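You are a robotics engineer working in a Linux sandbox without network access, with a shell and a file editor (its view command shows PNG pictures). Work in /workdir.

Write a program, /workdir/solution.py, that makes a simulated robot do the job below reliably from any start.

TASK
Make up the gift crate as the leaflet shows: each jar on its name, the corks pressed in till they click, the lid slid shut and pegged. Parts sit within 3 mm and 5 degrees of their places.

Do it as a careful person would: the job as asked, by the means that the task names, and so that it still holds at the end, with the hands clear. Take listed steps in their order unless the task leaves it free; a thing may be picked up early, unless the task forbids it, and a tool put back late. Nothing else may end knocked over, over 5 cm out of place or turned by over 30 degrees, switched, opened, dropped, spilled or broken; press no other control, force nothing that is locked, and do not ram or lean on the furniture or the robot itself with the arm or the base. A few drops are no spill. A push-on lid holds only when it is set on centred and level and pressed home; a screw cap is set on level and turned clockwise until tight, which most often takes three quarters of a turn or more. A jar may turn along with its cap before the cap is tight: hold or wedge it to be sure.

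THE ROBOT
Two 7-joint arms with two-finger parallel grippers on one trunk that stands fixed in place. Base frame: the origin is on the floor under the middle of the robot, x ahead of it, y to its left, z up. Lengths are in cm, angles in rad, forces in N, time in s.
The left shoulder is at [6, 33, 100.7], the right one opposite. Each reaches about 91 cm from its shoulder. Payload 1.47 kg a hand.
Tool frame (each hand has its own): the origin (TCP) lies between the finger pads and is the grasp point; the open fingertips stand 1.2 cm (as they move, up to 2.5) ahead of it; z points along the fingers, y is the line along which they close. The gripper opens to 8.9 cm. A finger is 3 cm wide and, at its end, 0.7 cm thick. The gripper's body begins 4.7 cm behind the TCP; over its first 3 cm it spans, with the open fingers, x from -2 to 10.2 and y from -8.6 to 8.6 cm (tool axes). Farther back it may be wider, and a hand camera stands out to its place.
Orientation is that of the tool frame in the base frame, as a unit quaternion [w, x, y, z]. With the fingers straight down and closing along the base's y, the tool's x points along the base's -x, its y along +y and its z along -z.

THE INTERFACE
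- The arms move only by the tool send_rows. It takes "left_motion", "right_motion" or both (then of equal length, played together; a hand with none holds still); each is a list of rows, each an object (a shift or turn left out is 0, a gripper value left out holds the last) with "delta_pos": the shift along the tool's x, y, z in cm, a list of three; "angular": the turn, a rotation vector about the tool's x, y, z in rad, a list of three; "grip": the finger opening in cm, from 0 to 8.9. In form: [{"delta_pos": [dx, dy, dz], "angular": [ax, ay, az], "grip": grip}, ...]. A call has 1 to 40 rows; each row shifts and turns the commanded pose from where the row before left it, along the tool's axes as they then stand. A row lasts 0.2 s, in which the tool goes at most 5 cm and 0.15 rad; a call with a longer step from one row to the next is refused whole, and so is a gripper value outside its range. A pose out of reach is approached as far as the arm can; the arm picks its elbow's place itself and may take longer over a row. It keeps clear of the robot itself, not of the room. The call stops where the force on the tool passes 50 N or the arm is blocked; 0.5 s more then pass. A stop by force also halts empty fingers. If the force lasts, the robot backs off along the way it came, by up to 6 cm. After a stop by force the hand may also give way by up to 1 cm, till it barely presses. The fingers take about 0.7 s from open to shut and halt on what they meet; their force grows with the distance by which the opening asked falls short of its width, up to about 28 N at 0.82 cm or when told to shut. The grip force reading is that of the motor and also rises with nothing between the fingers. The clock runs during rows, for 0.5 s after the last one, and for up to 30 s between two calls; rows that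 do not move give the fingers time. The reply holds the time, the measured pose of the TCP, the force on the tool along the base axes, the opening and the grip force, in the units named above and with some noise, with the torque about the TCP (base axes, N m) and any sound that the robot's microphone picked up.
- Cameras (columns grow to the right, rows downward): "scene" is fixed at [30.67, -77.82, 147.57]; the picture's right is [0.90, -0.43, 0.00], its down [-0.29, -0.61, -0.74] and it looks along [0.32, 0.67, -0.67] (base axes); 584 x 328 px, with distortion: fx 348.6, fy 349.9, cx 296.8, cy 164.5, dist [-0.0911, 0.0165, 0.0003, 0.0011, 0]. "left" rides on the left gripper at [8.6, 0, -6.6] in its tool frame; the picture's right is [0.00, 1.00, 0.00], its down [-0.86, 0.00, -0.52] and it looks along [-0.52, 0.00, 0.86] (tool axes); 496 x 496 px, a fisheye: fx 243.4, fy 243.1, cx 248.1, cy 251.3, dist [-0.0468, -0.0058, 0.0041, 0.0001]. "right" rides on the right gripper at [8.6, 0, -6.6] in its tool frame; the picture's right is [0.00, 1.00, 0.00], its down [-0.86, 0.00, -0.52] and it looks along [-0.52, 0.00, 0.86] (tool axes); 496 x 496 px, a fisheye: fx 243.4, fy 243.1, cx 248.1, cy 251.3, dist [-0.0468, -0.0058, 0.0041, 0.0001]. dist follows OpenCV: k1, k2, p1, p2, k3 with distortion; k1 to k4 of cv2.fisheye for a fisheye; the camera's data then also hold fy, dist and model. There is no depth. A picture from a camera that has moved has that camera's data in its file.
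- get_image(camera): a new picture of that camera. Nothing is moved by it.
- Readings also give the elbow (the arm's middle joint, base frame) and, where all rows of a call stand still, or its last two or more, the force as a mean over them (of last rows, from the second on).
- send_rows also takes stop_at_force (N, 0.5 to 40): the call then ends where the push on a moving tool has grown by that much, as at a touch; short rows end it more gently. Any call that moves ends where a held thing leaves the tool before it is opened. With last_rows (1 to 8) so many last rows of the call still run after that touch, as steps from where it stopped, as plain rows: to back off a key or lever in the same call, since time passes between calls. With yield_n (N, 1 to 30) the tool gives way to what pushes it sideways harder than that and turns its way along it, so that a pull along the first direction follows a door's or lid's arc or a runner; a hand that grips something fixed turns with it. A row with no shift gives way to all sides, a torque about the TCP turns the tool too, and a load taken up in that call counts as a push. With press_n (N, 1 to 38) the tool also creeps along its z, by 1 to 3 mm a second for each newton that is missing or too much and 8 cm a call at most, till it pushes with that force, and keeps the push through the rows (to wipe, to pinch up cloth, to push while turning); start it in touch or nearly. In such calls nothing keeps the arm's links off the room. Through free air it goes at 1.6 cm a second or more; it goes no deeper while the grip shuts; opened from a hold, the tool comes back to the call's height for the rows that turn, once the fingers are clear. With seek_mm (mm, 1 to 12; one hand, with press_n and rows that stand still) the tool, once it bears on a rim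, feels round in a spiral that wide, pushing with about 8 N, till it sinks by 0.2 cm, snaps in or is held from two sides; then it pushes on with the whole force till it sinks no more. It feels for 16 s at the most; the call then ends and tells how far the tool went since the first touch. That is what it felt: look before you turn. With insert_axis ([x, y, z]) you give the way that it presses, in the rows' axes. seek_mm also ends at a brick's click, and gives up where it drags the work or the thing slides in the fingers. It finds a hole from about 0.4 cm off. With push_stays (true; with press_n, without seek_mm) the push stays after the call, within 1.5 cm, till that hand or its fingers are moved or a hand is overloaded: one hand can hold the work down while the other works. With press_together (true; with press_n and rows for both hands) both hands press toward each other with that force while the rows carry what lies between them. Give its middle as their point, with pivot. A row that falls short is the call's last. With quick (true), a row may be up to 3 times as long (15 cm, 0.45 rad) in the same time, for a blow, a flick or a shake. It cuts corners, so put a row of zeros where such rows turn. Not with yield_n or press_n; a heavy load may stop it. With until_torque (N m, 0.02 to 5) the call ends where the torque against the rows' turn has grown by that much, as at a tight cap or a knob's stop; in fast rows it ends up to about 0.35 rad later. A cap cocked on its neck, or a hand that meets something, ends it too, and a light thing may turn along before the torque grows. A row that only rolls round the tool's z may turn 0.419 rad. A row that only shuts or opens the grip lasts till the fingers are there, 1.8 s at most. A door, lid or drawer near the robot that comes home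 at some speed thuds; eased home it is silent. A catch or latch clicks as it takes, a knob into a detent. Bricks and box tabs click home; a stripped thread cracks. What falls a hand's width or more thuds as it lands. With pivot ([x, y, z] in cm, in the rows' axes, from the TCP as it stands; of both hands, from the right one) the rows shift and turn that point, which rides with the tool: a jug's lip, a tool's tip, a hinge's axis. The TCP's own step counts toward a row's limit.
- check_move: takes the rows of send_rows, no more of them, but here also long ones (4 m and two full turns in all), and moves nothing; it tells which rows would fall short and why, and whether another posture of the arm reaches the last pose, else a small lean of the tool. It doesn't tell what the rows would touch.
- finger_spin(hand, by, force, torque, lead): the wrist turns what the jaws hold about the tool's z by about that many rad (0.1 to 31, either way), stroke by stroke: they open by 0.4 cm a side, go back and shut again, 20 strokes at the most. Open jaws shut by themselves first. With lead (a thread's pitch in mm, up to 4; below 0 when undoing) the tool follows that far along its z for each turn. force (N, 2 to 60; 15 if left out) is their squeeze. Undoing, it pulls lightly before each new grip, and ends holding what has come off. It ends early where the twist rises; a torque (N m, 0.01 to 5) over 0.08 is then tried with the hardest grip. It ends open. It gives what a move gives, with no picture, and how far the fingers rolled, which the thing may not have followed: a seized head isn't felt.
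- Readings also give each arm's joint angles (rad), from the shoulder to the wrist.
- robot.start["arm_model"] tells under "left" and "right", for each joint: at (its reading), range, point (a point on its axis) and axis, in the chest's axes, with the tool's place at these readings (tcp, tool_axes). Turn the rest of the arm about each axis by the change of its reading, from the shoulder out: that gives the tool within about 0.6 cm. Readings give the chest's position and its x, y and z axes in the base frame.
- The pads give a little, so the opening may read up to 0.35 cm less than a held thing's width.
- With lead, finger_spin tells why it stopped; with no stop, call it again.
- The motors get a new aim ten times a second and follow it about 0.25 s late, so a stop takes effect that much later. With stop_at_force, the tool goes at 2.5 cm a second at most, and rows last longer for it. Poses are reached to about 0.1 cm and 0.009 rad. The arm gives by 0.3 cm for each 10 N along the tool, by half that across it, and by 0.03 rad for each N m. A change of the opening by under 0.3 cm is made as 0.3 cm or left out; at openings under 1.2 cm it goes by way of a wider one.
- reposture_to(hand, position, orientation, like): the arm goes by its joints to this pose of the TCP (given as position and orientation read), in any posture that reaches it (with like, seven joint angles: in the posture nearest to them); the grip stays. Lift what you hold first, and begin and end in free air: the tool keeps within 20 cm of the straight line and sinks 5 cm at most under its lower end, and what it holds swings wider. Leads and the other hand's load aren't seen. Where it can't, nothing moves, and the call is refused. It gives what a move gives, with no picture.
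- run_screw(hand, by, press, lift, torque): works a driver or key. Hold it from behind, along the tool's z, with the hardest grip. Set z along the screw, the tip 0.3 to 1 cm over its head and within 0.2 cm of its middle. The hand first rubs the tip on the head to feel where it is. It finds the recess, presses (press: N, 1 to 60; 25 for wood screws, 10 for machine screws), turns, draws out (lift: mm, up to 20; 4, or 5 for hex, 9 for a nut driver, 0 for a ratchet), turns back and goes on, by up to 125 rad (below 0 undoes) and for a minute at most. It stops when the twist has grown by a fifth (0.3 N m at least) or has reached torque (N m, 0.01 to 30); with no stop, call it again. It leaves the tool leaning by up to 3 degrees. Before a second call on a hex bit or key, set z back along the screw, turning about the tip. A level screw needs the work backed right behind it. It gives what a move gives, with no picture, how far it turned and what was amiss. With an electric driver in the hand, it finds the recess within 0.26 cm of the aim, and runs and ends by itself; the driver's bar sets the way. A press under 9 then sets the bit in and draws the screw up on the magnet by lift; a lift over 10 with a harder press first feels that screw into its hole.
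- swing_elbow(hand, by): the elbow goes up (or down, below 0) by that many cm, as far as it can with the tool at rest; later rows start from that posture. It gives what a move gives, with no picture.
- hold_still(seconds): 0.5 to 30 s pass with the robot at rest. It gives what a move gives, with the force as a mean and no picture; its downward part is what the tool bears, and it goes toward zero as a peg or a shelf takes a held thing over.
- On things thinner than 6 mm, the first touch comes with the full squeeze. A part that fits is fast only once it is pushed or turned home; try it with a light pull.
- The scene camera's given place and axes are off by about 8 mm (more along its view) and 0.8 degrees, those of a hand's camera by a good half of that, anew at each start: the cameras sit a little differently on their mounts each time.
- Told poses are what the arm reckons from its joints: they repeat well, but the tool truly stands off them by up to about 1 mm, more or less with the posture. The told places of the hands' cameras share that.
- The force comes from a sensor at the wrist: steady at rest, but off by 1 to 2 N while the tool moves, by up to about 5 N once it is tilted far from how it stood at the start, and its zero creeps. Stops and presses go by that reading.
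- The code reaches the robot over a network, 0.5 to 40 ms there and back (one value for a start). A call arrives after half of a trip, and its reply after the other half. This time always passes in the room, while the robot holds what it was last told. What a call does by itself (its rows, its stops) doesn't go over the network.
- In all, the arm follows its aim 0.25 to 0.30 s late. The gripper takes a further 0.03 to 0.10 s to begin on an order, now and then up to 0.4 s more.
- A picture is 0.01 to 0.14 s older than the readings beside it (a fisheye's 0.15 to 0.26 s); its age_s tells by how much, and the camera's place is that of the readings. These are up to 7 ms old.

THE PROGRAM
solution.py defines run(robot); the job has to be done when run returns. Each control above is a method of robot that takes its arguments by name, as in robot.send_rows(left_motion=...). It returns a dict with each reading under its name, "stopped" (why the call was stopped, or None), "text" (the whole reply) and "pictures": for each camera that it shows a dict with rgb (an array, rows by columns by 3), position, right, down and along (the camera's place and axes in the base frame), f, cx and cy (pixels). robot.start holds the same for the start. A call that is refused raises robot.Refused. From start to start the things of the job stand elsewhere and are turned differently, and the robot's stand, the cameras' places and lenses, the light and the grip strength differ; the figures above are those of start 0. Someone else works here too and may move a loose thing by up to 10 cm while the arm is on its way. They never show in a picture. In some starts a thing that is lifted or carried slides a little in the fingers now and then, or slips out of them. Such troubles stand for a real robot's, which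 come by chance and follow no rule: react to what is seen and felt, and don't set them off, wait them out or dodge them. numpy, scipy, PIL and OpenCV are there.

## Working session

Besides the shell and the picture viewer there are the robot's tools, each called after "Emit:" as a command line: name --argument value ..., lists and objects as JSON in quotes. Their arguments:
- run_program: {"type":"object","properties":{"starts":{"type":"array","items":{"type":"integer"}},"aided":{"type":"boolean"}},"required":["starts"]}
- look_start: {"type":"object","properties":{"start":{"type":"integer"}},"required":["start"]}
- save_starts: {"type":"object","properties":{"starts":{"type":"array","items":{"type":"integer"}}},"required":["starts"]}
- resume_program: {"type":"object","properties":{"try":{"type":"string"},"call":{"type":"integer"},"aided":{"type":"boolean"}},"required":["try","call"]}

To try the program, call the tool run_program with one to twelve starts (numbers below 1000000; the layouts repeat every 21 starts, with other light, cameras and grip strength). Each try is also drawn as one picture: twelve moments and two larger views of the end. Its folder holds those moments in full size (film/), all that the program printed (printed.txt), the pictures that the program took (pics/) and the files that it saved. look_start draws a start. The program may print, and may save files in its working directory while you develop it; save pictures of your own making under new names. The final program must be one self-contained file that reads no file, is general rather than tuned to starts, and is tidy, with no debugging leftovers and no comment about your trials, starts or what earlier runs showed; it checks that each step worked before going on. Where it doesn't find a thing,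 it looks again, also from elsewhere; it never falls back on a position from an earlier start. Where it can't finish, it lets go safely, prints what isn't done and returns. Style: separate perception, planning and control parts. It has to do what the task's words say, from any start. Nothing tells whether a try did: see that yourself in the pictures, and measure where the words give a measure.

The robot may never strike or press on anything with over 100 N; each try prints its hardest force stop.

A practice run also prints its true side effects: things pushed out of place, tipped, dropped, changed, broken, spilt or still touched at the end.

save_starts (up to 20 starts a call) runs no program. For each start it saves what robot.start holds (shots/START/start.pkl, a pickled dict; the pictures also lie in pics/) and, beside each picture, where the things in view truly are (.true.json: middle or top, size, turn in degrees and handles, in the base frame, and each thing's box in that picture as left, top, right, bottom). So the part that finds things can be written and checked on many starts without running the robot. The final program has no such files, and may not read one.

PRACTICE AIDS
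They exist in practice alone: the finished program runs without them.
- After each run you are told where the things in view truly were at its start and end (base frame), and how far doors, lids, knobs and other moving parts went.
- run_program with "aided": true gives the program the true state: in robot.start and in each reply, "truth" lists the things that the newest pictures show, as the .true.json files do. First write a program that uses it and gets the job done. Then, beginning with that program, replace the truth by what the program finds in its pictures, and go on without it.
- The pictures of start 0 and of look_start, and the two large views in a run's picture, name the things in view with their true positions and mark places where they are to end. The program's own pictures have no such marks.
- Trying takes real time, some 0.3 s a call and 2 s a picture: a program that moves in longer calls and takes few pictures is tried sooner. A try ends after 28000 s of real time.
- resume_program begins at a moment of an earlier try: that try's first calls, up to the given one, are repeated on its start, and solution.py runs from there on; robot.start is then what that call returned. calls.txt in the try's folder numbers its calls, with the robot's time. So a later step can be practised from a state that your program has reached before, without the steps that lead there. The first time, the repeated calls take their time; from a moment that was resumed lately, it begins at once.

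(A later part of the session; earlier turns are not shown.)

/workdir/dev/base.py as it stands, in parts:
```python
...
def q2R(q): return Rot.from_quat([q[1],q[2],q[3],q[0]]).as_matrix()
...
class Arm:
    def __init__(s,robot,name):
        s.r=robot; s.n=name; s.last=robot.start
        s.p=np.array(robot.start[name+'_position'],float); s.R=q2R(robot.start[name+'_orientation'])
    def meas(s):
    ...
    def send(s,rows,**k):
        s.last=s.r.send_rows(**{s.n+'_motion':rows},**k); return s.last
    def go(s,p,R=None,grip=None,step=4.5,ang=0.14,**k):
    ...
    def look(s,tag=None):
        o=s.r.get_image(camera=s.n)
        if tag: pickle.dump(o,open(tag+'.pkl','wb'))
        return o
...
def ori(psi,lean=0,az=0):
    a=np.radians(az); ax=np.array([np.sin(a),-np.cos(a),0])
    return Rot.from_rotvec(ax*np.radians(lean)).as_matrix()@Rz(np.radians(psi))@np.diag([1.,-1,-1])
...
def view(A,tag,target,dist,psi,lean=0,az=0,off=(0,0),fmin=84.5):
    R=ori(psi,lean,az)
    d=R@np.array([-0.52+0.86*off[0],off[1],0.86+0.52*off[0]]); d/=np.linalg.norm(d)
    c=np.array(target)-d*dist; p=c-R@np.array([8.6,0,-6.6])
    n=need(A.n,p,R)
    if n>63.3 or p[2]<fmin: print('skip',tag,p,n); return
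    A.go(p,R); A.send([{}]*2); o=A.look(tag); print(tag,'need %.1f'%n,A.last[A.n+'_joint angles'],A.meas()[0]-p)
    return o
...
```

View /workdir/v/a.png

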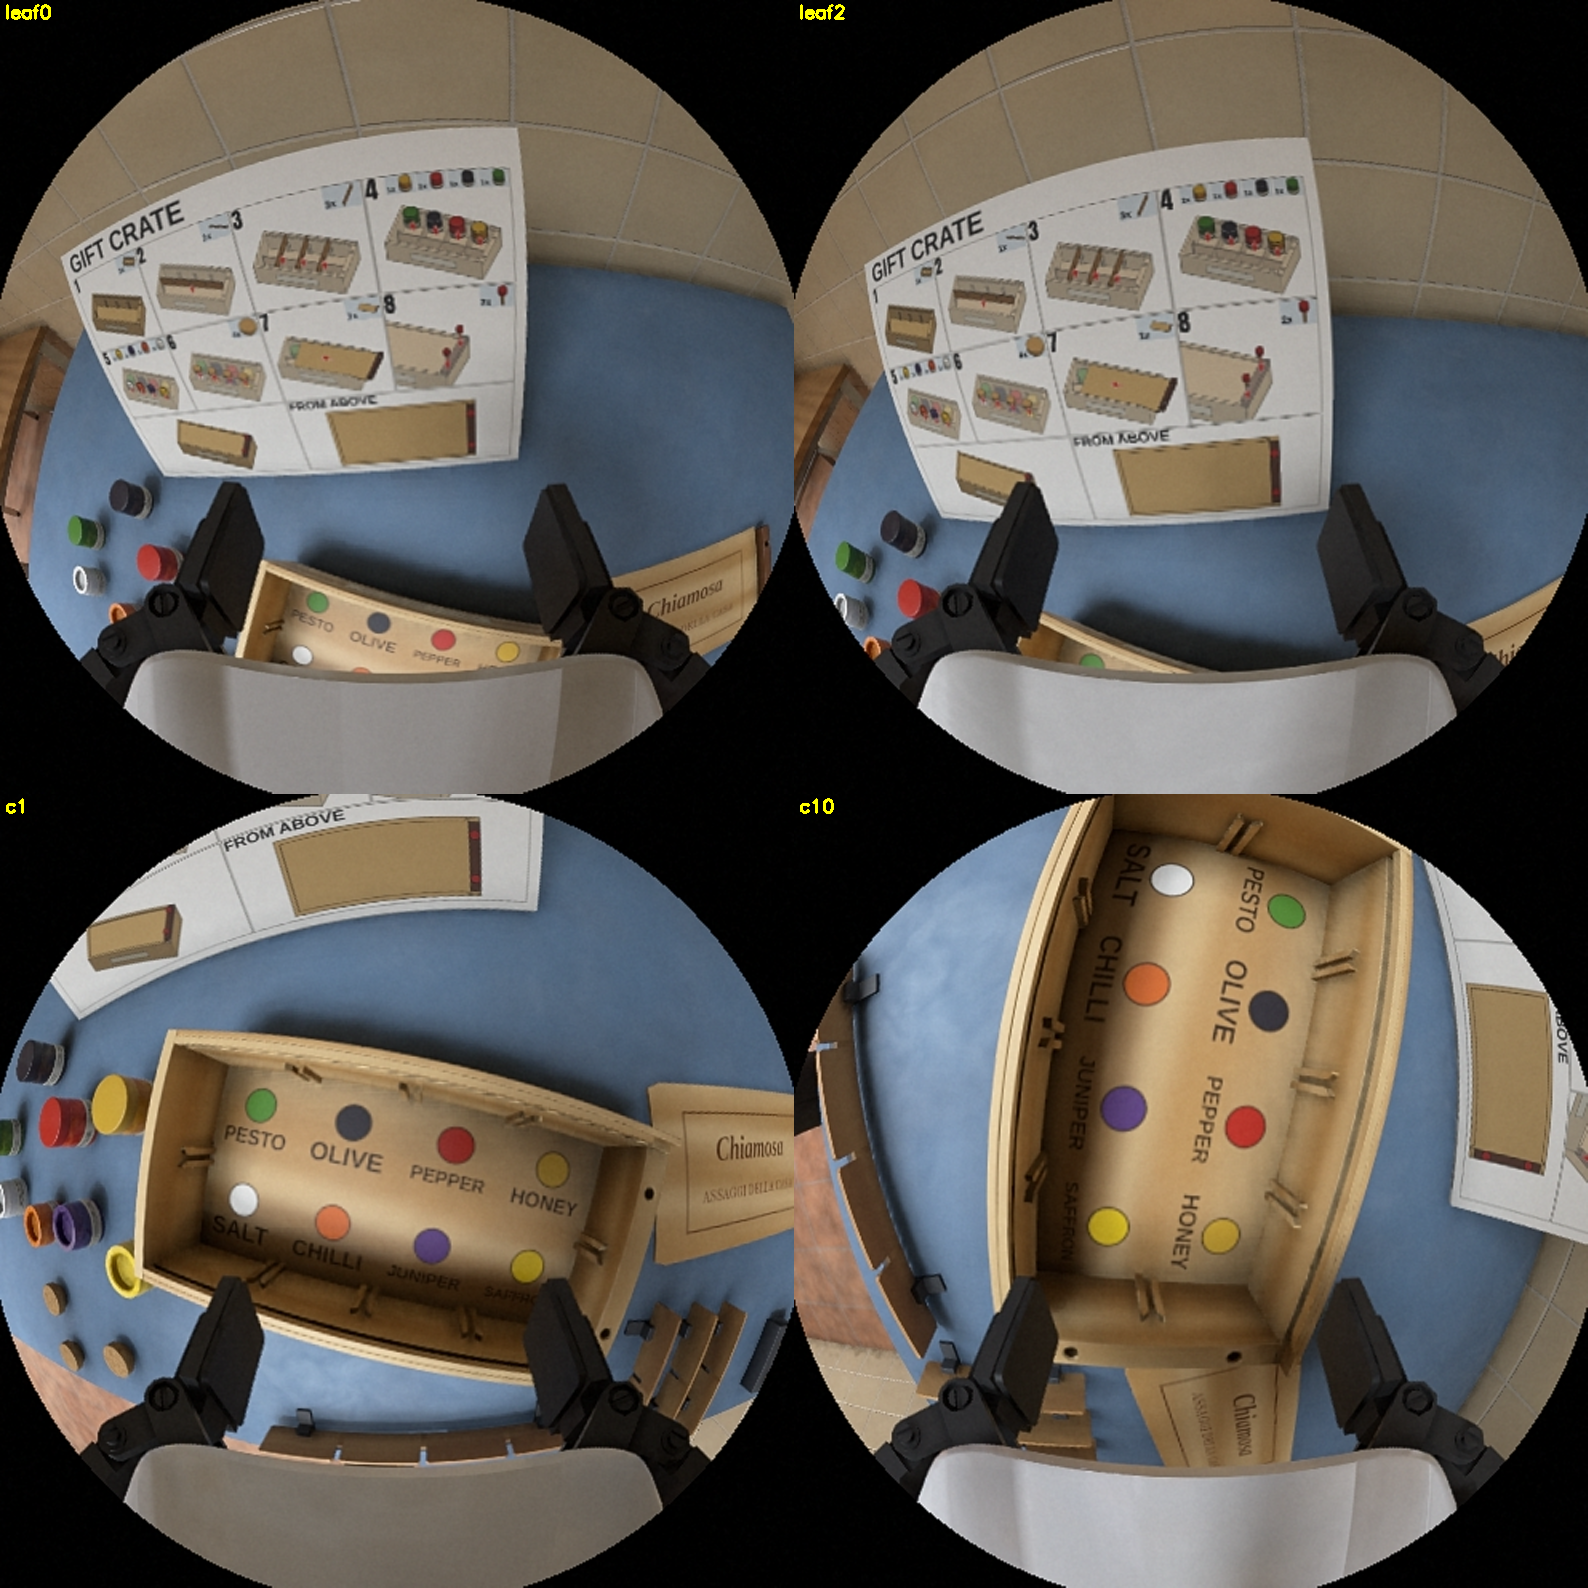

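```bash
cd /workdir; cat > dev/cam.py <<'EOF'
import numpy as np, cv2, pickle, glob
from scipy.spatial.transform import Rotation as Rot
from scipy.optimize import least_squares
from scipy import ndimage as ndi
class Cam:
    def __init__(s,p,corr=np.zeros(6)):
        s.rgb=p['rgb']; s.pic=p
        R=np.stack([p['right'],p['down'],p['along']],1).astype(float); U,_,V=np.linalg.svd(R); s.R0=U@V; s.c0=np.array(p['position'],float)
        s.f=np.array([p['f'],p['fy']]); s.pp=np.array([p['cx'],p['cy']]); s.k=np.array(p['dist']); s.set(corr)
    def set(s,corr):
        s.c=s.c0+s.R0@corr[:3]; s.R=s.R0@Rot.from_rotvec(corr[3:6]).as_matrix(); return s
    def proj(s,P):
        q=(np.asarray(P,float)-s.c)@s.R; r=np.hypot(q[...,0],q[...,1])+1e-12; t=np.arctan2(r,q[...,2]); t2=t*t; k=s.k
        td=t*(1+t2*(k[0]+t2*(k[1]+t2*(k[2]+t2*k[3]))))
        return q[...,:2]*(td/r)[...,None]*s.f+s.pp
    def ray(s,uv):
        m=(np.asarray(uv,float)-s.pp)/s.f; td=np.hypot(m[...,0],m[...,1])+1e-12; t=td.copy(); k=s.k
        for _ in range(8):
            t2=t*t; t=td/(1+t2*(k[0]+t2*(k[1]+t2*(k[2]+t2*k[3]))))
        return np.concatenate([m*(np.sin(t)/td)[...,None],np.cos(t)[...,None]],-1)@s.R.T
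    def onz(s,uv,z):
        d=s.ray(uv); return s.c+d*((z-s.c[2])/d[...,2])[...,None]
    def sample(s,P,interp=cv2.INTER_CUBIC):
        uv=s.proj(P).astype(np.float32); return cv2.remap(s.rgb,uv[...,0],uv[...,1],interp)
    def plane(s,o,ex,ey,xr,yr,res):
        X,Y=np.meshgrid(np.arange(xr[0],xr[1],res),np.arange(yr[1],yr[0],-res))
        return s.sample(np.array(o)+X[...,None]*np.array(ex)+Y[...,None]*np.array(ey))
def load(f):
    o=pickle.load(open(f,'rb')); return list(o['pictures'].values())[0]
def grid(im,xr,yr,res,step=1,lab=1):
    im=np.ascontiguousarray(im); ov=im.copy()
    for x in np.arange(np.ceil(xr[0]/step)*step,xr[1],step):
        u=int(round((x-xr[0])/res)); cv2.line(ov,(u,0),(u,im.shape[0]),(0,255,255),1)
        cv2.putText(im,'%g'%round(x,2),(u+2,12),0,0.4,(0,255,255),1);cv2.putText(ov,'%g'%round(x,2),(u+2,12),0,0.4,(0,255,255),1)
    for y in np.arange(np.ceil(yr[0]/step)*step,yr[1],step):
        v=int(round((yr[1]-y)/res)); cv2.line(ov,(0,v),(im.shape[1],v),(0,255,255),1)
        cv2.putText(im,'%g'%round(y,2),(2,v-2),0,0.4,(0,255,255),1);cv2.putText(ov,'%g'%round(y,2),(2,v-2),0,0.4,(0,255,255),1)
    return cv2.addWeighted(im,0.75,ov,0.25,0)
def save(f,im): cv2.imwrite(f,np.ascontiguousarray(im[...,::-1]))
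EOF
python3 - <<'EOF'
import sys; sys.path.insert(0,'dev')
from cam import *
from base import q2R
for i in range(0,20,2):
    d=pickle.load(open(f'shots/{i}/start.pkl','rb'))
    for n in ['left','right']:
        c=Cam(d['pictures'][n]); R=q2R(d[n+'_orientation'])
        print(i,n,np.round(R.T@(c.c-d[n+'_position']),2),np.round(R.T@c.R[:,2],4),np.round(R.T@c.R[:,0],4),c.f,c.pp,c.k)
c=Cam(load('runs/004_start0/c1.pkl'))
a=np.radians(-101); ex=np.array([np.cos(a),np.sin(a),0]); ey=np.array([-np.sin(a),np.cos(a),0])
save('v/a.png',grid(c.plane([72.2,-6,74.6],ex,ey,(-15,15),(-8,8),0.025),(-15,15),(-8,8),0.025))
EOF
```

```text
0 left [ 8.76 -0.08 -6.68] [-5.174e-01  3.000e-04  8.558e-01] [ 1.e-04  1.e+00 -3.e-04] [243.4 243.1] [248.1 251.3] [-0.0468 -0.0058  0.0041  0.0001]
0 right [ 8.64  0.05 -6.59] [-5.169e-01  2.000e-04  8.560e-01] [-5.e-04  1.e+00 -5.e-04] [243.4 243.1] [248.1 251.3] [-0.0468 -0.0058  0.0041  0.0001]
2 left [ 8.79  0.15 -6.68] [-5.158e-01  8.000e-04  8.567e-01] [-1.e-04  1.e+00 -1.e-03] [243.4 243.1] [248.1 251.3] [-0.0468 -0.0058  0.0041  0.0001]
2 right [ 8.57  0.02 -6.57] [-0.5162  0.0014  0.8565] [ 1.0e-04  1.0e+00 -1.6e-03] [243.4 243.1] [248.1 251.3] [-0.0468 -0.0058  0.0041  0.0001]
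4 left [ 8.53 -0.14 -6.65] [-5.17e-01  4.00e-04  8.56e-01] [ 8.e-04  1.e+00 -0.e+00] [243.4 243.1] [248.1 251.3] [-0.0468 -0.0058  0.0041  0.0001]
4 right [ 8.63 -0.05 -6.55] [-5.166e-01 -3.000e-04  8.562e-01] [-3.e-04  1.e+00  2.e-04] [243.4 243.1] [248.1 251.3] [-0.0468 -0.0058  0.0041  0.0001]
6 left [ 8.78 -0.02 -6.66] [-5.161e-01  4.000e-04  8.565e-01] [ 7.e-04  1.e+00 -0.e+00] [243.4 243.1] [248.1 251.3] [-0.0468 -0.0058  0.0041  0.0001]
6 right [ 8.64  0.03 -6.61] [-5.161e-01  3.000e-04  8.565e-01] [ 0.e+00  1.e+00 -3.e-04] [243.4 243.1] [248.1 251.3] [-0.0468 -0.0058  0.0041  0.0001]
8 left [ 8.73 -0.15 -6.67] [-5.155e-01 -1.000e-04  8.569e-01] [-7.e-04  1.e+00 -3.e-04] [243.4 243.1] [248.1 251.3] [-0.0468 -0.0058  0.0041  0.0001]
8 right [ 8.68  0.02 -6.56] [-5.158e-01 -2.000e-04  8.567e-01] [-1.5e-03  1.0e+00 -7.0e-04] [243.4 243.1] [248.1 251.3] [-0.0468 -0.0058  0.0041  0.0001]
10 left [ 8.77  0.04 -6.66] [-5.167e-01 -4.000e-04  8.562e-01] [-6.e-04  1.e+00  1.e-04] [243.4 243.1] [248.1 251.3] [-0.0468 -0.0058  0.0041  0.0001]
10 right [ 8.64  0.02 -6.57] [-0.5175  0.0016  0.8557] [-4.0e-04  1.0e+00 -2.1e-03] [243.4 243.1] [248.1 251.3] [-0.0468 -0.0058  0.0041  0.0001]
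12 left [ 8.49 -0.03 -6.67] [-0.5162 -0.      0.8564] [-4.e-04  1.e+00 -2.e-04] [243.4 243.1] [248.1 251.3] [-0.0468 -0.0058  0.0041  0.0001]
12 right [ 8.64 -0.05 -6.59] [-0.5173  0.0011  0.8558] [-6.0e-04  1.0e+00 -1.6e-03] [243.4 243.1] [248.1 251.3] [-0.0468 -0.0058  0.0041  0.0001]
14 left [ 8.85 -0.04 -6.7 ] [-5.173e-01 -5.000e-04  8.558e-01] [-5.e-04  1.e+00  3.e-04] [243.4 243.1] [248.1 251.3] [-0.0468 -0.0058  0.0041  0.0001]
14 right [ 8.64  0.04 -6.55] [-0.5175 -0.0016  0.8557] [-0.001   1.      0.0013] [243.4 243.1] [248.1 251.3] [-0.0468 -0.0058  0.0041  0.0001]
16 left [ 8.54  0.13 -6.69] [-5.175e-01 -4.000e-04  8.557e-01] [-5.e-04  1.e+00  1.e-04] [243.4 243.1] [248.1 251.3] [-0.0468 -0.0058  0.0041  0.0001]
16 right [ 8.63 -0.03 -6.59] [-5.178e-01 -2.000e-04  8.555e-01] [9.e-04 1.e+00 7.e-04] [243.4 243.1] [248.1 251.3] [-0.0468 -0.0058  0.0041  0.0001]
18 left [ 8.73  0.15 -6.7 ] [-0.5173 -0.0009  0.8558] [4.0e-04 1.0e+00 1.3e-03] [243.4 243.1] [248.1 251.3] [-0.0468 -0.0058  0.0041  0.0001]
18 right [ 8.59  0.02 -6.58] [-5.163e-01 -7.000e-04  8.564e-01] [-8.e-04  1.e+00  3.e-04] [243.4 243.1] [248.1 251.3] [-0.0468 -0.0058  0.0041  0.0001]
```

View /workdir/v/a.png

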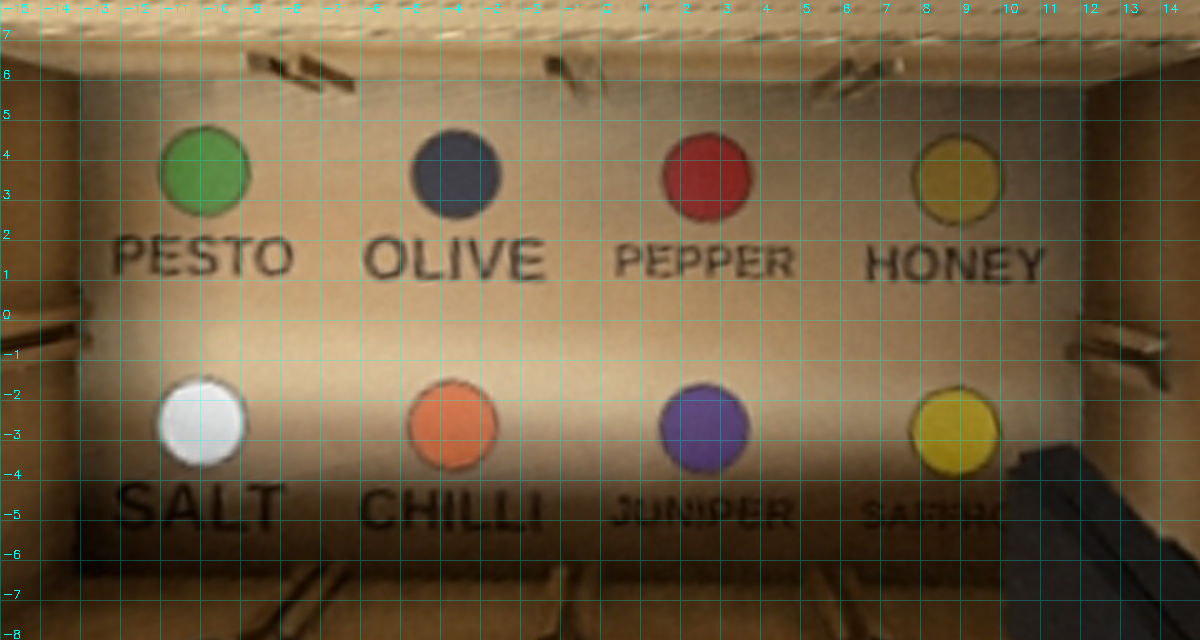

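```bash
cd /workdir; cat > dev/ba.py <<'EOF'
import sys; sys.path.insert(0,'/workdir/dev')
from cam import *
def frame(x,y,yaw):
    a=np.radians(yaw); return np.array([x,y,0.]),np.array([np.cos(a),np.sin(a),0]),np.array([-np.sin(a),np.cos(a),0])
def fitdot(c,P,r=1.1,search=0.7):
    P=np.array(P,float)
    for it in range(4):
        th=np.linspace(0,2*np.pi,40,endpoint=False); rr=np.arange(r-search,r+search,0.02)
        D=np.stack([np.cos(th),np.sin(th),0*th],1)
        G=P+D[:,None]*rr[None,:,None]
        uv=c.proj(G)
        if np.hypot(*(uv-248).reshape(-1,2).T).max()>243: return None
        S=np.log(c.sample(G).astype(float)+8)
        if it==0:
            g=np.linalg.norm(ndi.gaussian_filter1d(S,3,axis=1,order=1),axis=2)
        else:
            L=S.mean(2); S2=S-L[...,None]
            g=np.linalg.norm(ndi.gaussian_filter1d(S,3,axis=1,order=1),axis=2)
        k=g[:,2:-2].argmax(1)+2; E=P+D*rr[k][:,None]
        f=least_squares(lambda x:np.hypot(*(E[:,:2]-x[:2]).T)-x[2],[P[0],P[1],r],loss='cauchy',f_scale=0.03)
        P[:2]=f.x[:2]; search=max(0.3,search*0.6)
    res=np.abs(f.fun)
    if np.percentile(res,85)>0.06 or abs(f.x[2]-r)>0.15: return None
    return c.proj(P),f.x[2]
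if __name__=='__main__':
    files=sorted(glob.glob('runs/004_start0/c*.pkl')); cams=[Cam(load(f)) for f in files]
    o,ex,ey=frame(72.2,-6,-101)
    D0=np.array([o+ex*(-0.5+6.3*(i-1.5))+ey*(0.7+j*3.15)+[0,0,74.6] for j in (1,-1) for i in range(4)])
    corr=np.zeros(6); D=D0.copy()
    for rnd in range(3):
        obs=[]
        for n,c in enumerate(cams):
            c.set(corr)
            for k in range(8):
                r=fitdot(c,D[k],search=0.9 if rnd==0 else 0.4)
                if r: obs.append((n,k,r[0],r[1]))
        def res(x):
            for c in cams: c.set(x[:6])
            return np.concatenate([cams[n].proj(x[6+3*k:9+3*k])-uv for n,k,uv,_ in obs])
        f=least_squares(res,np.r_[corr,D.ravel()],loss='soft_l1',f_scale=0.5); corr=f.x[:6]; D=f.x[6:].reshape(8,3)
        print(len(obs),np.sqrt(np.mean(f.fun**2)),np.round(corr,4),np.median([o[3] for o in obs]))
    print(np.round(np.c_[(D-o)@ex,(D-o)@ey,D[:,2]],3))
    R=f.fun.reshape(-1,2)
    for n in range(len(cams)):
        m=[i for i,ob in enumerate(obs) if ob[0]==n]
        if m: print(files[n][-8:],len(m),np.round(R[m].mean(0),2),np.round(R[m].std(0),2))
    print('sd',np.sqrt(np.diag(np.linalg.inv(f.jac.T@f.jac)))[:9]*0.4)
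    pickle.dump((corr,D),open('dev/cal0.pkl','wb'))
EOF
python3 dev/ba.py
```

```text
89 0.11652553987024812 [ 0.0913 -0.2574 -0.4174  0.0012  0.0033 -0.0047] 1.1161212213414426
88 0.11348895520650314 [ 0.0891 -0.2564 -0.4193  0.0012  0.0034 -0.0048] 1.1415222394426157
88 0.11485814421614109 [ 0.0879 -0.2541 -0.4181  0.0013  0.0034 -0.0047] 1.1404303112908112
[[-1.001100e+01  4.042000e+00  7.454900e+01]
 [-3.612000e+00  4.000000e+00  7.453200e+01]
 [ 2.785000e+00  3.951000e+00  7.454100e+01]
 [ 9.209000e+00  3.921000e+00  7.451900e+01]
 [-1.005200e+01 -2.366000e+00  7.456100e+01]
 [-8.881700e+02 -4.641015e+03 -7.120362e+03]
 [ 2.738000e+00 -2.452000e+00  7.454000e+01]
 [ 9.118000e+00 -2.413000e+00  7.454900e+01]]
0/c0.pkl 6 [-0.11 -0.04] [0.05 0.06]
0/c1.pkl 6 [-0.21  0.04] [0.03 0.04]
/c10.pkl 5 [0.02 0.16] [0.03 0.05]
/c11.pkl 3 [ 0.05 -0.02] [0.07 0.06]
/c12.pkl 3 [-0.22 -0.03] [0.07 0.03]
/c13.pkl 5 [ 0.   -0.01] [0.04 0.06]
/c14.pkl 5 [ 0.17 -0.08] [0.04 0.06]
/c15.pkl 5 [ 0.09 -0.16] [0.04 0.02]
/c16.pkl 6 [0.11 0.04] [0.06 0.06]
/c17.pkl 5 [-0.07  0.21] [0.08 0.05]
/c18.pkl 6 [ 0.02 -0.05] [0.07 0.05]
/c19.pkl 6 [0.23 0.09] [0.09 0.03]
0/c5.pkl 5 [0.01 0.05] [0.06 0.05]
0/c6.pkl 6 [-0.08 -0.05] [0.06 0.07]
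0/c7.pkl 6 [-0.04 -0.05] [0.03 0.05]
0/c8.pkl 5 [-0.03 -0.03] [0.04 0.03]
0/c9.pkl 5 [ 0.   -0.08] [0.03 0.06]Traceback (most recent call last):
  File "/workdir/dev/ba.py", line 47, in <module>
    print('sd',np.sqrt(np.diag(np.linalg.inv(f.jac.T@f.jac)))[:9]*0.4)
                               ~~~~~~~~~~~~~^^^^^^^^^^^^^^^
    ainv = _umath_linalg.inv(a, signature=signature)
    raise LinAlgError("Singular matrix")
numpy.linalg.LinAlgError: Singular matrix
```

```bash
cd /workdir; cat > dev/m1.py <<'EOF'
import sys; sys.path.insert(0,'/workdir/dev')
from cam import *
corr,D=pickle.load(open('dev/cal0.pkl','rb'))
G=np.array([[6.4*(i-1.5),j*3.2+0.8] for j in (1,-1) for i in range(4)]); ok=[0,1,2,3,4,6]
def r(x):
    c,s=np.cos(x[2]),np.sin(x[2]); return (G[ok]@np.array([[c,s],[-s,c]])+x[:2]-D[ok,:2]).ravel()
f=least_squares(r,[72,-6,-1.76]); x=f.x
O=np.array([x[0],x[1],74.]); EX=np.array([np.cos(x[2]),np.sin(x[2]),0]); EY=np.array([-EX[1],EX[0],0]); EZ=np.array([0,0,1.])
def C(n,run='004_start0'): return Cam(load(f'runs/{run}/{n}.pkl'),corr)
def top(c,z,xr,yr,res,step=1): return grid(c.plane(O+EZ*z,EX,EY,xr,yr,res),xr,yr,res,step)
def side(c,v,xr,zr,res,step=1): return grid(c.plane(O+EY*v,EX,EZ,xr,zr,res),xr,zr,res,step)
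def end(c,u,yr,zr,res,step=1): return grid(c.plane(O+EX*u,EY,EZ,yr,zr,res),yr,zr,res,step)
def loc(P): P=np.array(P)-O; return np.array([P@EX,P@EY,P@EZ])
def bright(im,g=0.7): return (255*(im/255.)**g).astype(np.uint8)
if __name__=='__main__':
    print(x[:2],np.degrees(x[2]),np.round(f.fun,3))
    from base import q2R
    for i in [1,5,6,7,8,9,10,11,12,13,14,15,16,17,18,19]: print(i,np.round(loc(C('c%d'%i).c),1))
    save('v/a.png',np.vstack([top(C(n),7.5,(-15.5,16),(-8,8),0.02) for n in ['c1','c8']]))
EOF
python3 dev/m1.py
```

```text
Traceback (most recent call last):
  File "/workdir/dev/m1.py", line 3, in <module>
    corr,D=pickle.load(open('dev/cal0.pkl','rb'))
                       ~~~~^^^^^^^^^^^^^^^^^^^^^
FileNotFoundError: [Errno 2] No such file or directory: 'dev/cal0.pkl'
```

View /workdir/v/a.png

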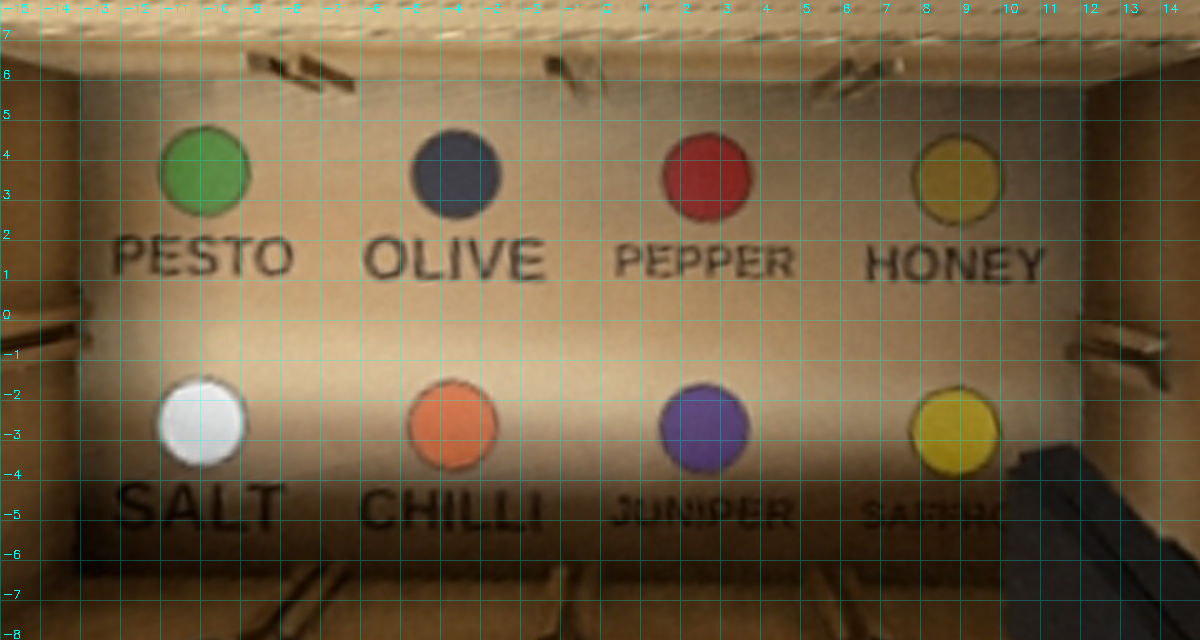

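```bash
cd /workdir; rm -f v/a.png; sed -i "/print('sd'/d" dev/ba.py; python3 dev/ba.py >/dev/null; python3 dev/m1.py
```

```text
[72.25938944 -5.56706412] -101.37699032330896 [-0.003 -0.001 -0.004 -0.002  0.002 -0.006 -0.005  0.02   0.005 -0.001
  0.005 -0.011]
1 [ 1.4  3.2 24.1]
5 [-0.5  7.7 20.8]
6 [ 1.3 -4.4 21.8]
7 [-4.4 -1.  22.8]
8 [-6.4 -7.  21.1]
9 [-4.8 -3.7 20.9]
10 [ 0.6 -3.4 19.6]
11 [ -4.3 -12.   19. ]
12 [  2.3 -12.6  19.2]
13 [-7.3 -8.1 23.7]
14 [ 1.5  3.4 26.1]
15 [10.9  2.5 20.4]
16 [14.6 -3.  17.7]
17 [16.7 -1.1 18.7]
18 [10.5  4.  21.5]
19 [ 1.8  5.6 23.5]
```

View /workdir/v/a.png

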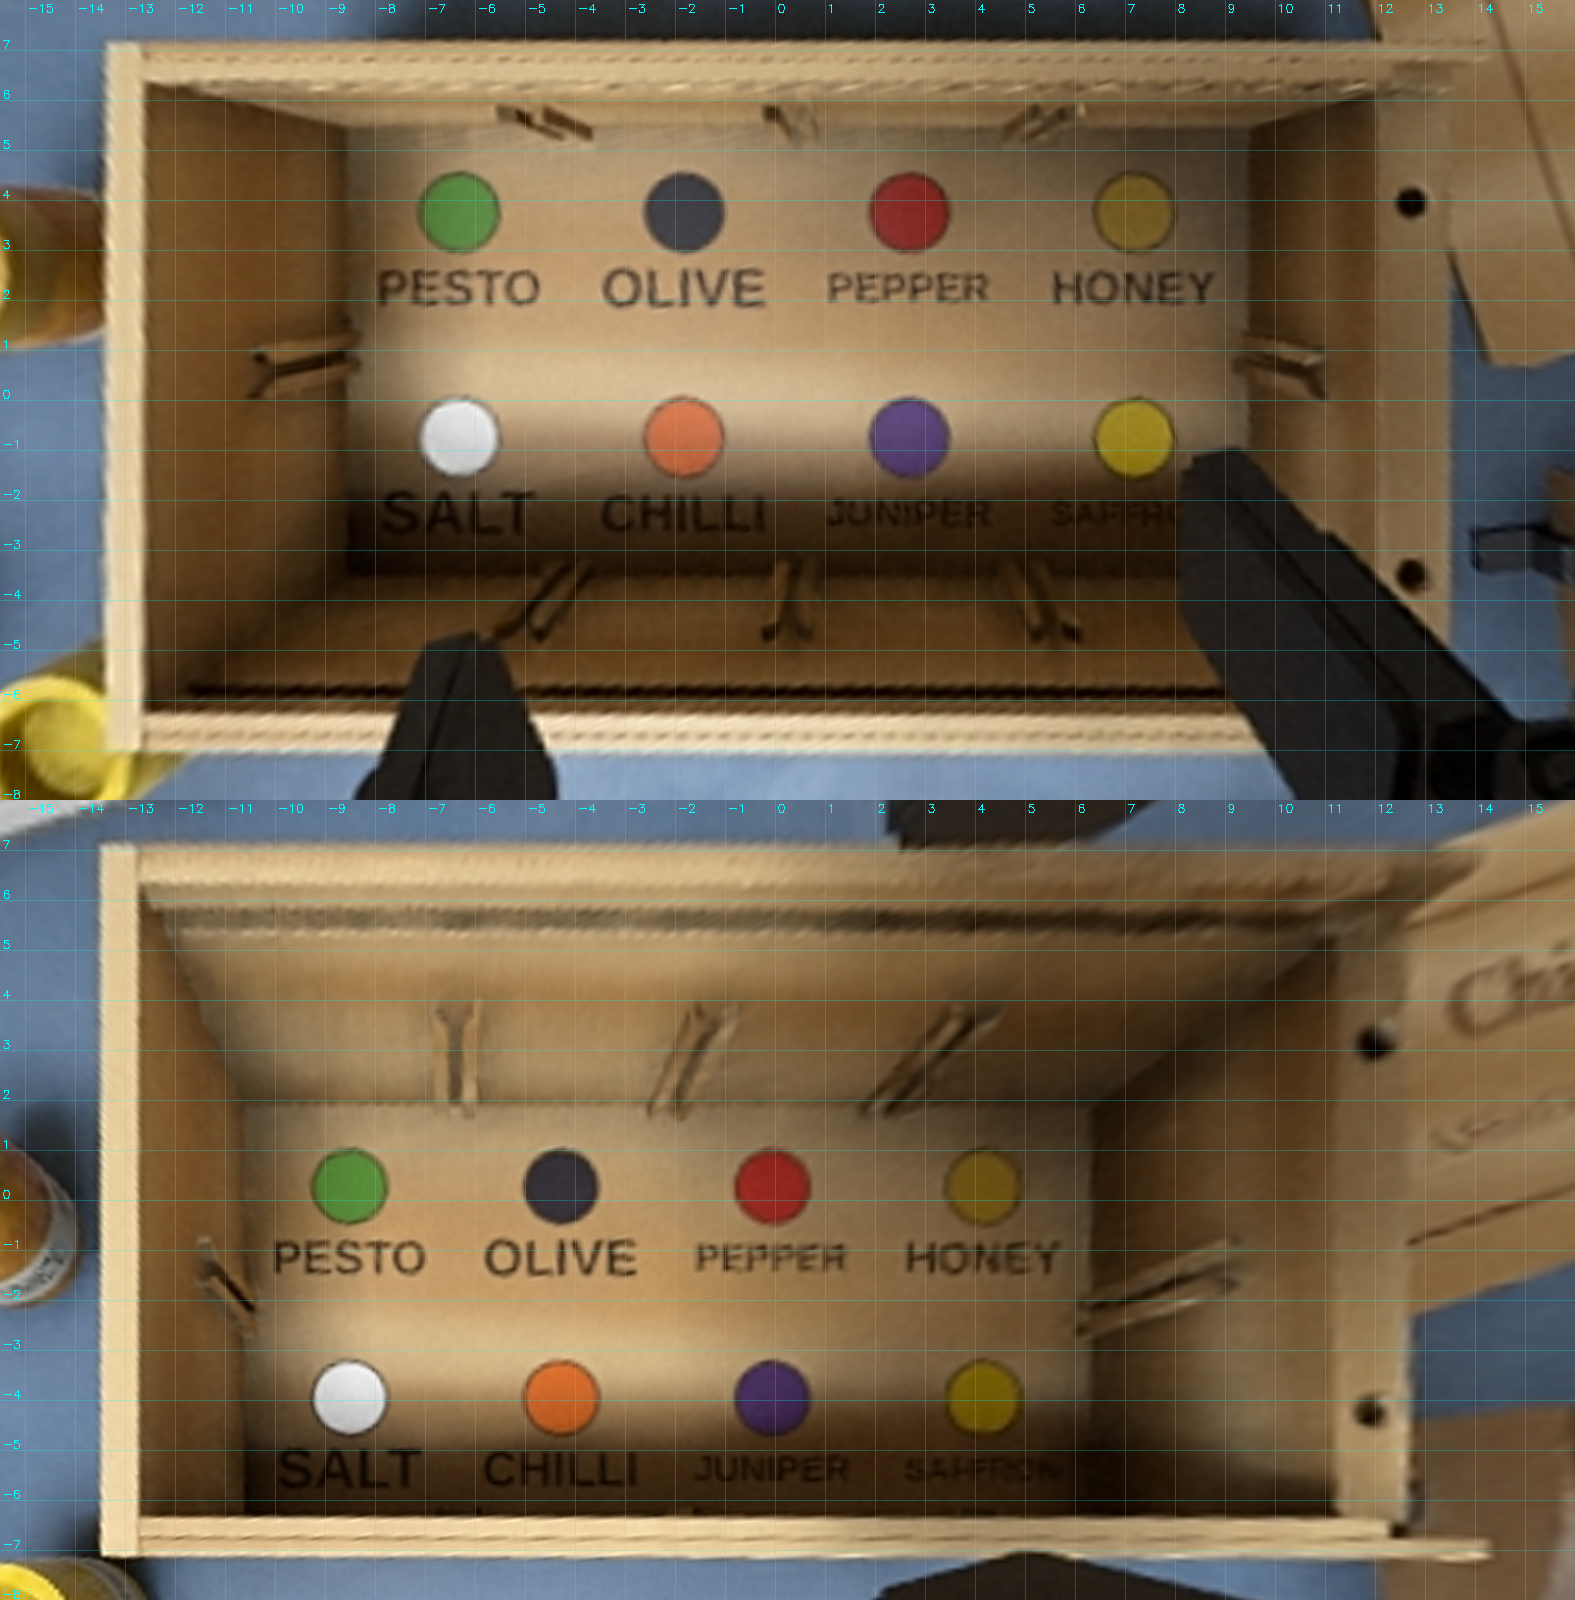

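```bash
cd /workdir; rm -f v/a.png; cat > dev/t.py <<'EOF'
from m1 import *
a=np.vstack([bright(side(C(n),6.4,(-14,16),(-0.5,8.5),0.02)) for n in ['c12','c11']])
b=np.hstack([bright(end(C('c13'),12.8,(-7.5,7.5),(-0.5,8.5),0.02)),bright(end(C('c16'),-12.8,(-7.5,7.5),(-0.5,8.5),0.02))])
save('v/a.png',np.vstack([a,b]))
EOF
python3 dev/t.py
```

```text
(no output)
```

View /workdir/v/a.png

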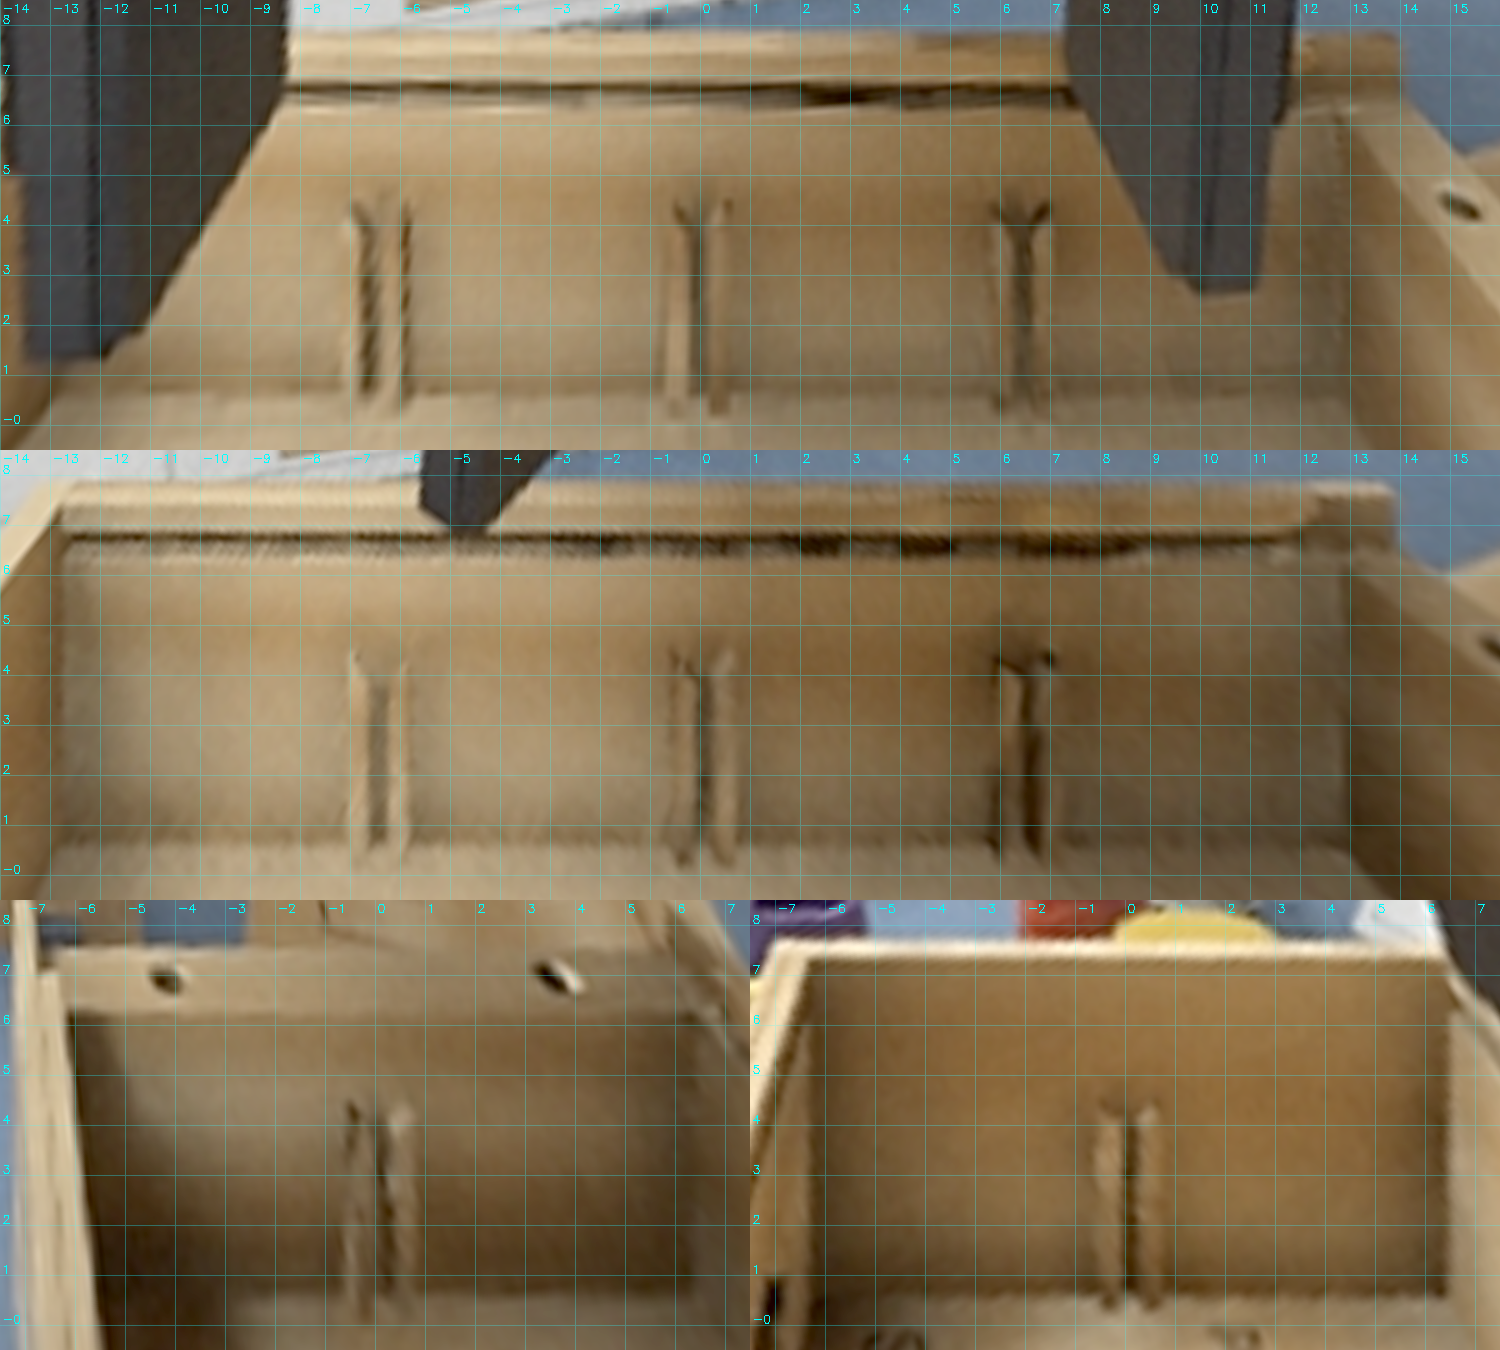

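```bash
cd /workdir
cat > solution.py <<'EOF'
exec(open('/workdir/dev/base.py').read())
def run(robot):
    L=Arm(robot,'left'); R=Arm(robot,'right')
    L.go([42,38,105],ori(180))
    def V(tag,*a,**k):
        k.setdefault('fmin',79); view(R,tag,*a,**k)
    R.go([50,-30,95],ori(180))
    V('peg1',[54.4,-46.2,77],14,180,0,0)
    V('peg2',[56.3,-46.5,77],14,180,20,0)
    V('lid1',[76,-38,74.4],22,180,0,0)
    V('lid2',[77.6,-50.4,75],14,180,10,0)
    V('lid3',[74.5,-25,74.4],15,180,0,0,fmin=81)
    R.go([66,-40,92],ori(180))
    V('lid4',[77.6,-50.4,75],14,90,20,0)
    V('lid5',[76,-38,74.4],22,90,20,0)
    V('peg3',[56.3,-46.5,77],14,90,10,-90)
    V('sh1',[58.1,-29.8,77],18,90,0,0,fmin=82)
    V('sh2',[58.5,-25.5,77],15,90,15,-90,fmin=82)
    R.go([60,-30,92],ori(90))
    V('lo0',[53.6,-8.5,77],22,90,0,0)
    V('sh3',[58.1,-29.8,77],18,0,20,0,fmin=82)
    V('lid6',[76,-38,74.4],22,0,25,0)
    R.go([60,-40,92],ori(-45,10))
    V('lid7',[77.6,-50.4,75],14,-90,20,60)
    R.go([60,-40,92],ori(-45,10)); R.go([55,-20,95],ori(45,0)); R.go([50,-10,95],ori(180))
    V('lo1',[53.6,-8.5,76],17,180,15,0,fmin=81)
    V('lo2',[53.6,-8.5,76],19,180,20,180,fmin=81)
    R.go([52,5,90],ori(180,10,40))
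    V('ck1',[56.5,13,75],13,200,15,30)
    V('ck2',[56.5,13,75],12,200,30,20,fmin=78)
    R.go([55,10,90],ori(200,20,30))
    V('j1',[66.6,13.8,76.5],13,210,30,30,fmin=81.5)
    V('j2',[70,16,76.5],15,210,35,30,fmin=82.5)
    R.go([55,0,95],ori(200,20,30)); R.go([50,-5,95],ori(180,0));R.go([55,-10,95],ori(90,0)); R.go([55,0,95],ori(35,30,35))
    V('j3',[66.6,13.8,76.5],17,35,30,35,fmin=81.5)
    V('j4',[78.7,13.4,76.5],19,35,45,35,fmin=82.5)
    # finger profile of the left hand
    R.go([45,-20,100],ori(90,0)); R.go([45,-12,100],ori(-0,0)); R.go([45,-12,105],ori(-90,0)); R.go([45,-4,102],ori(-90,50,90))
    L.go([45,14,98],ori(-90,0))
    for g in (8.9,4.2,0.3):
        L.send([{'grip':g},{},{}]); R.look('f%g'%g); pickle.dump(L.last,open('fl%g.dat'%g,'wb'))
    L.go([45,16,98],ori(0,0)); 
    for g in (4.2,):
        L.send([{'grip':g},{},{}]); R.look('fs%g'%g); pickle.dump(L.last,open('fsl%g.dat'%g,'wb'))
EOF
```

```text
(no output)
```

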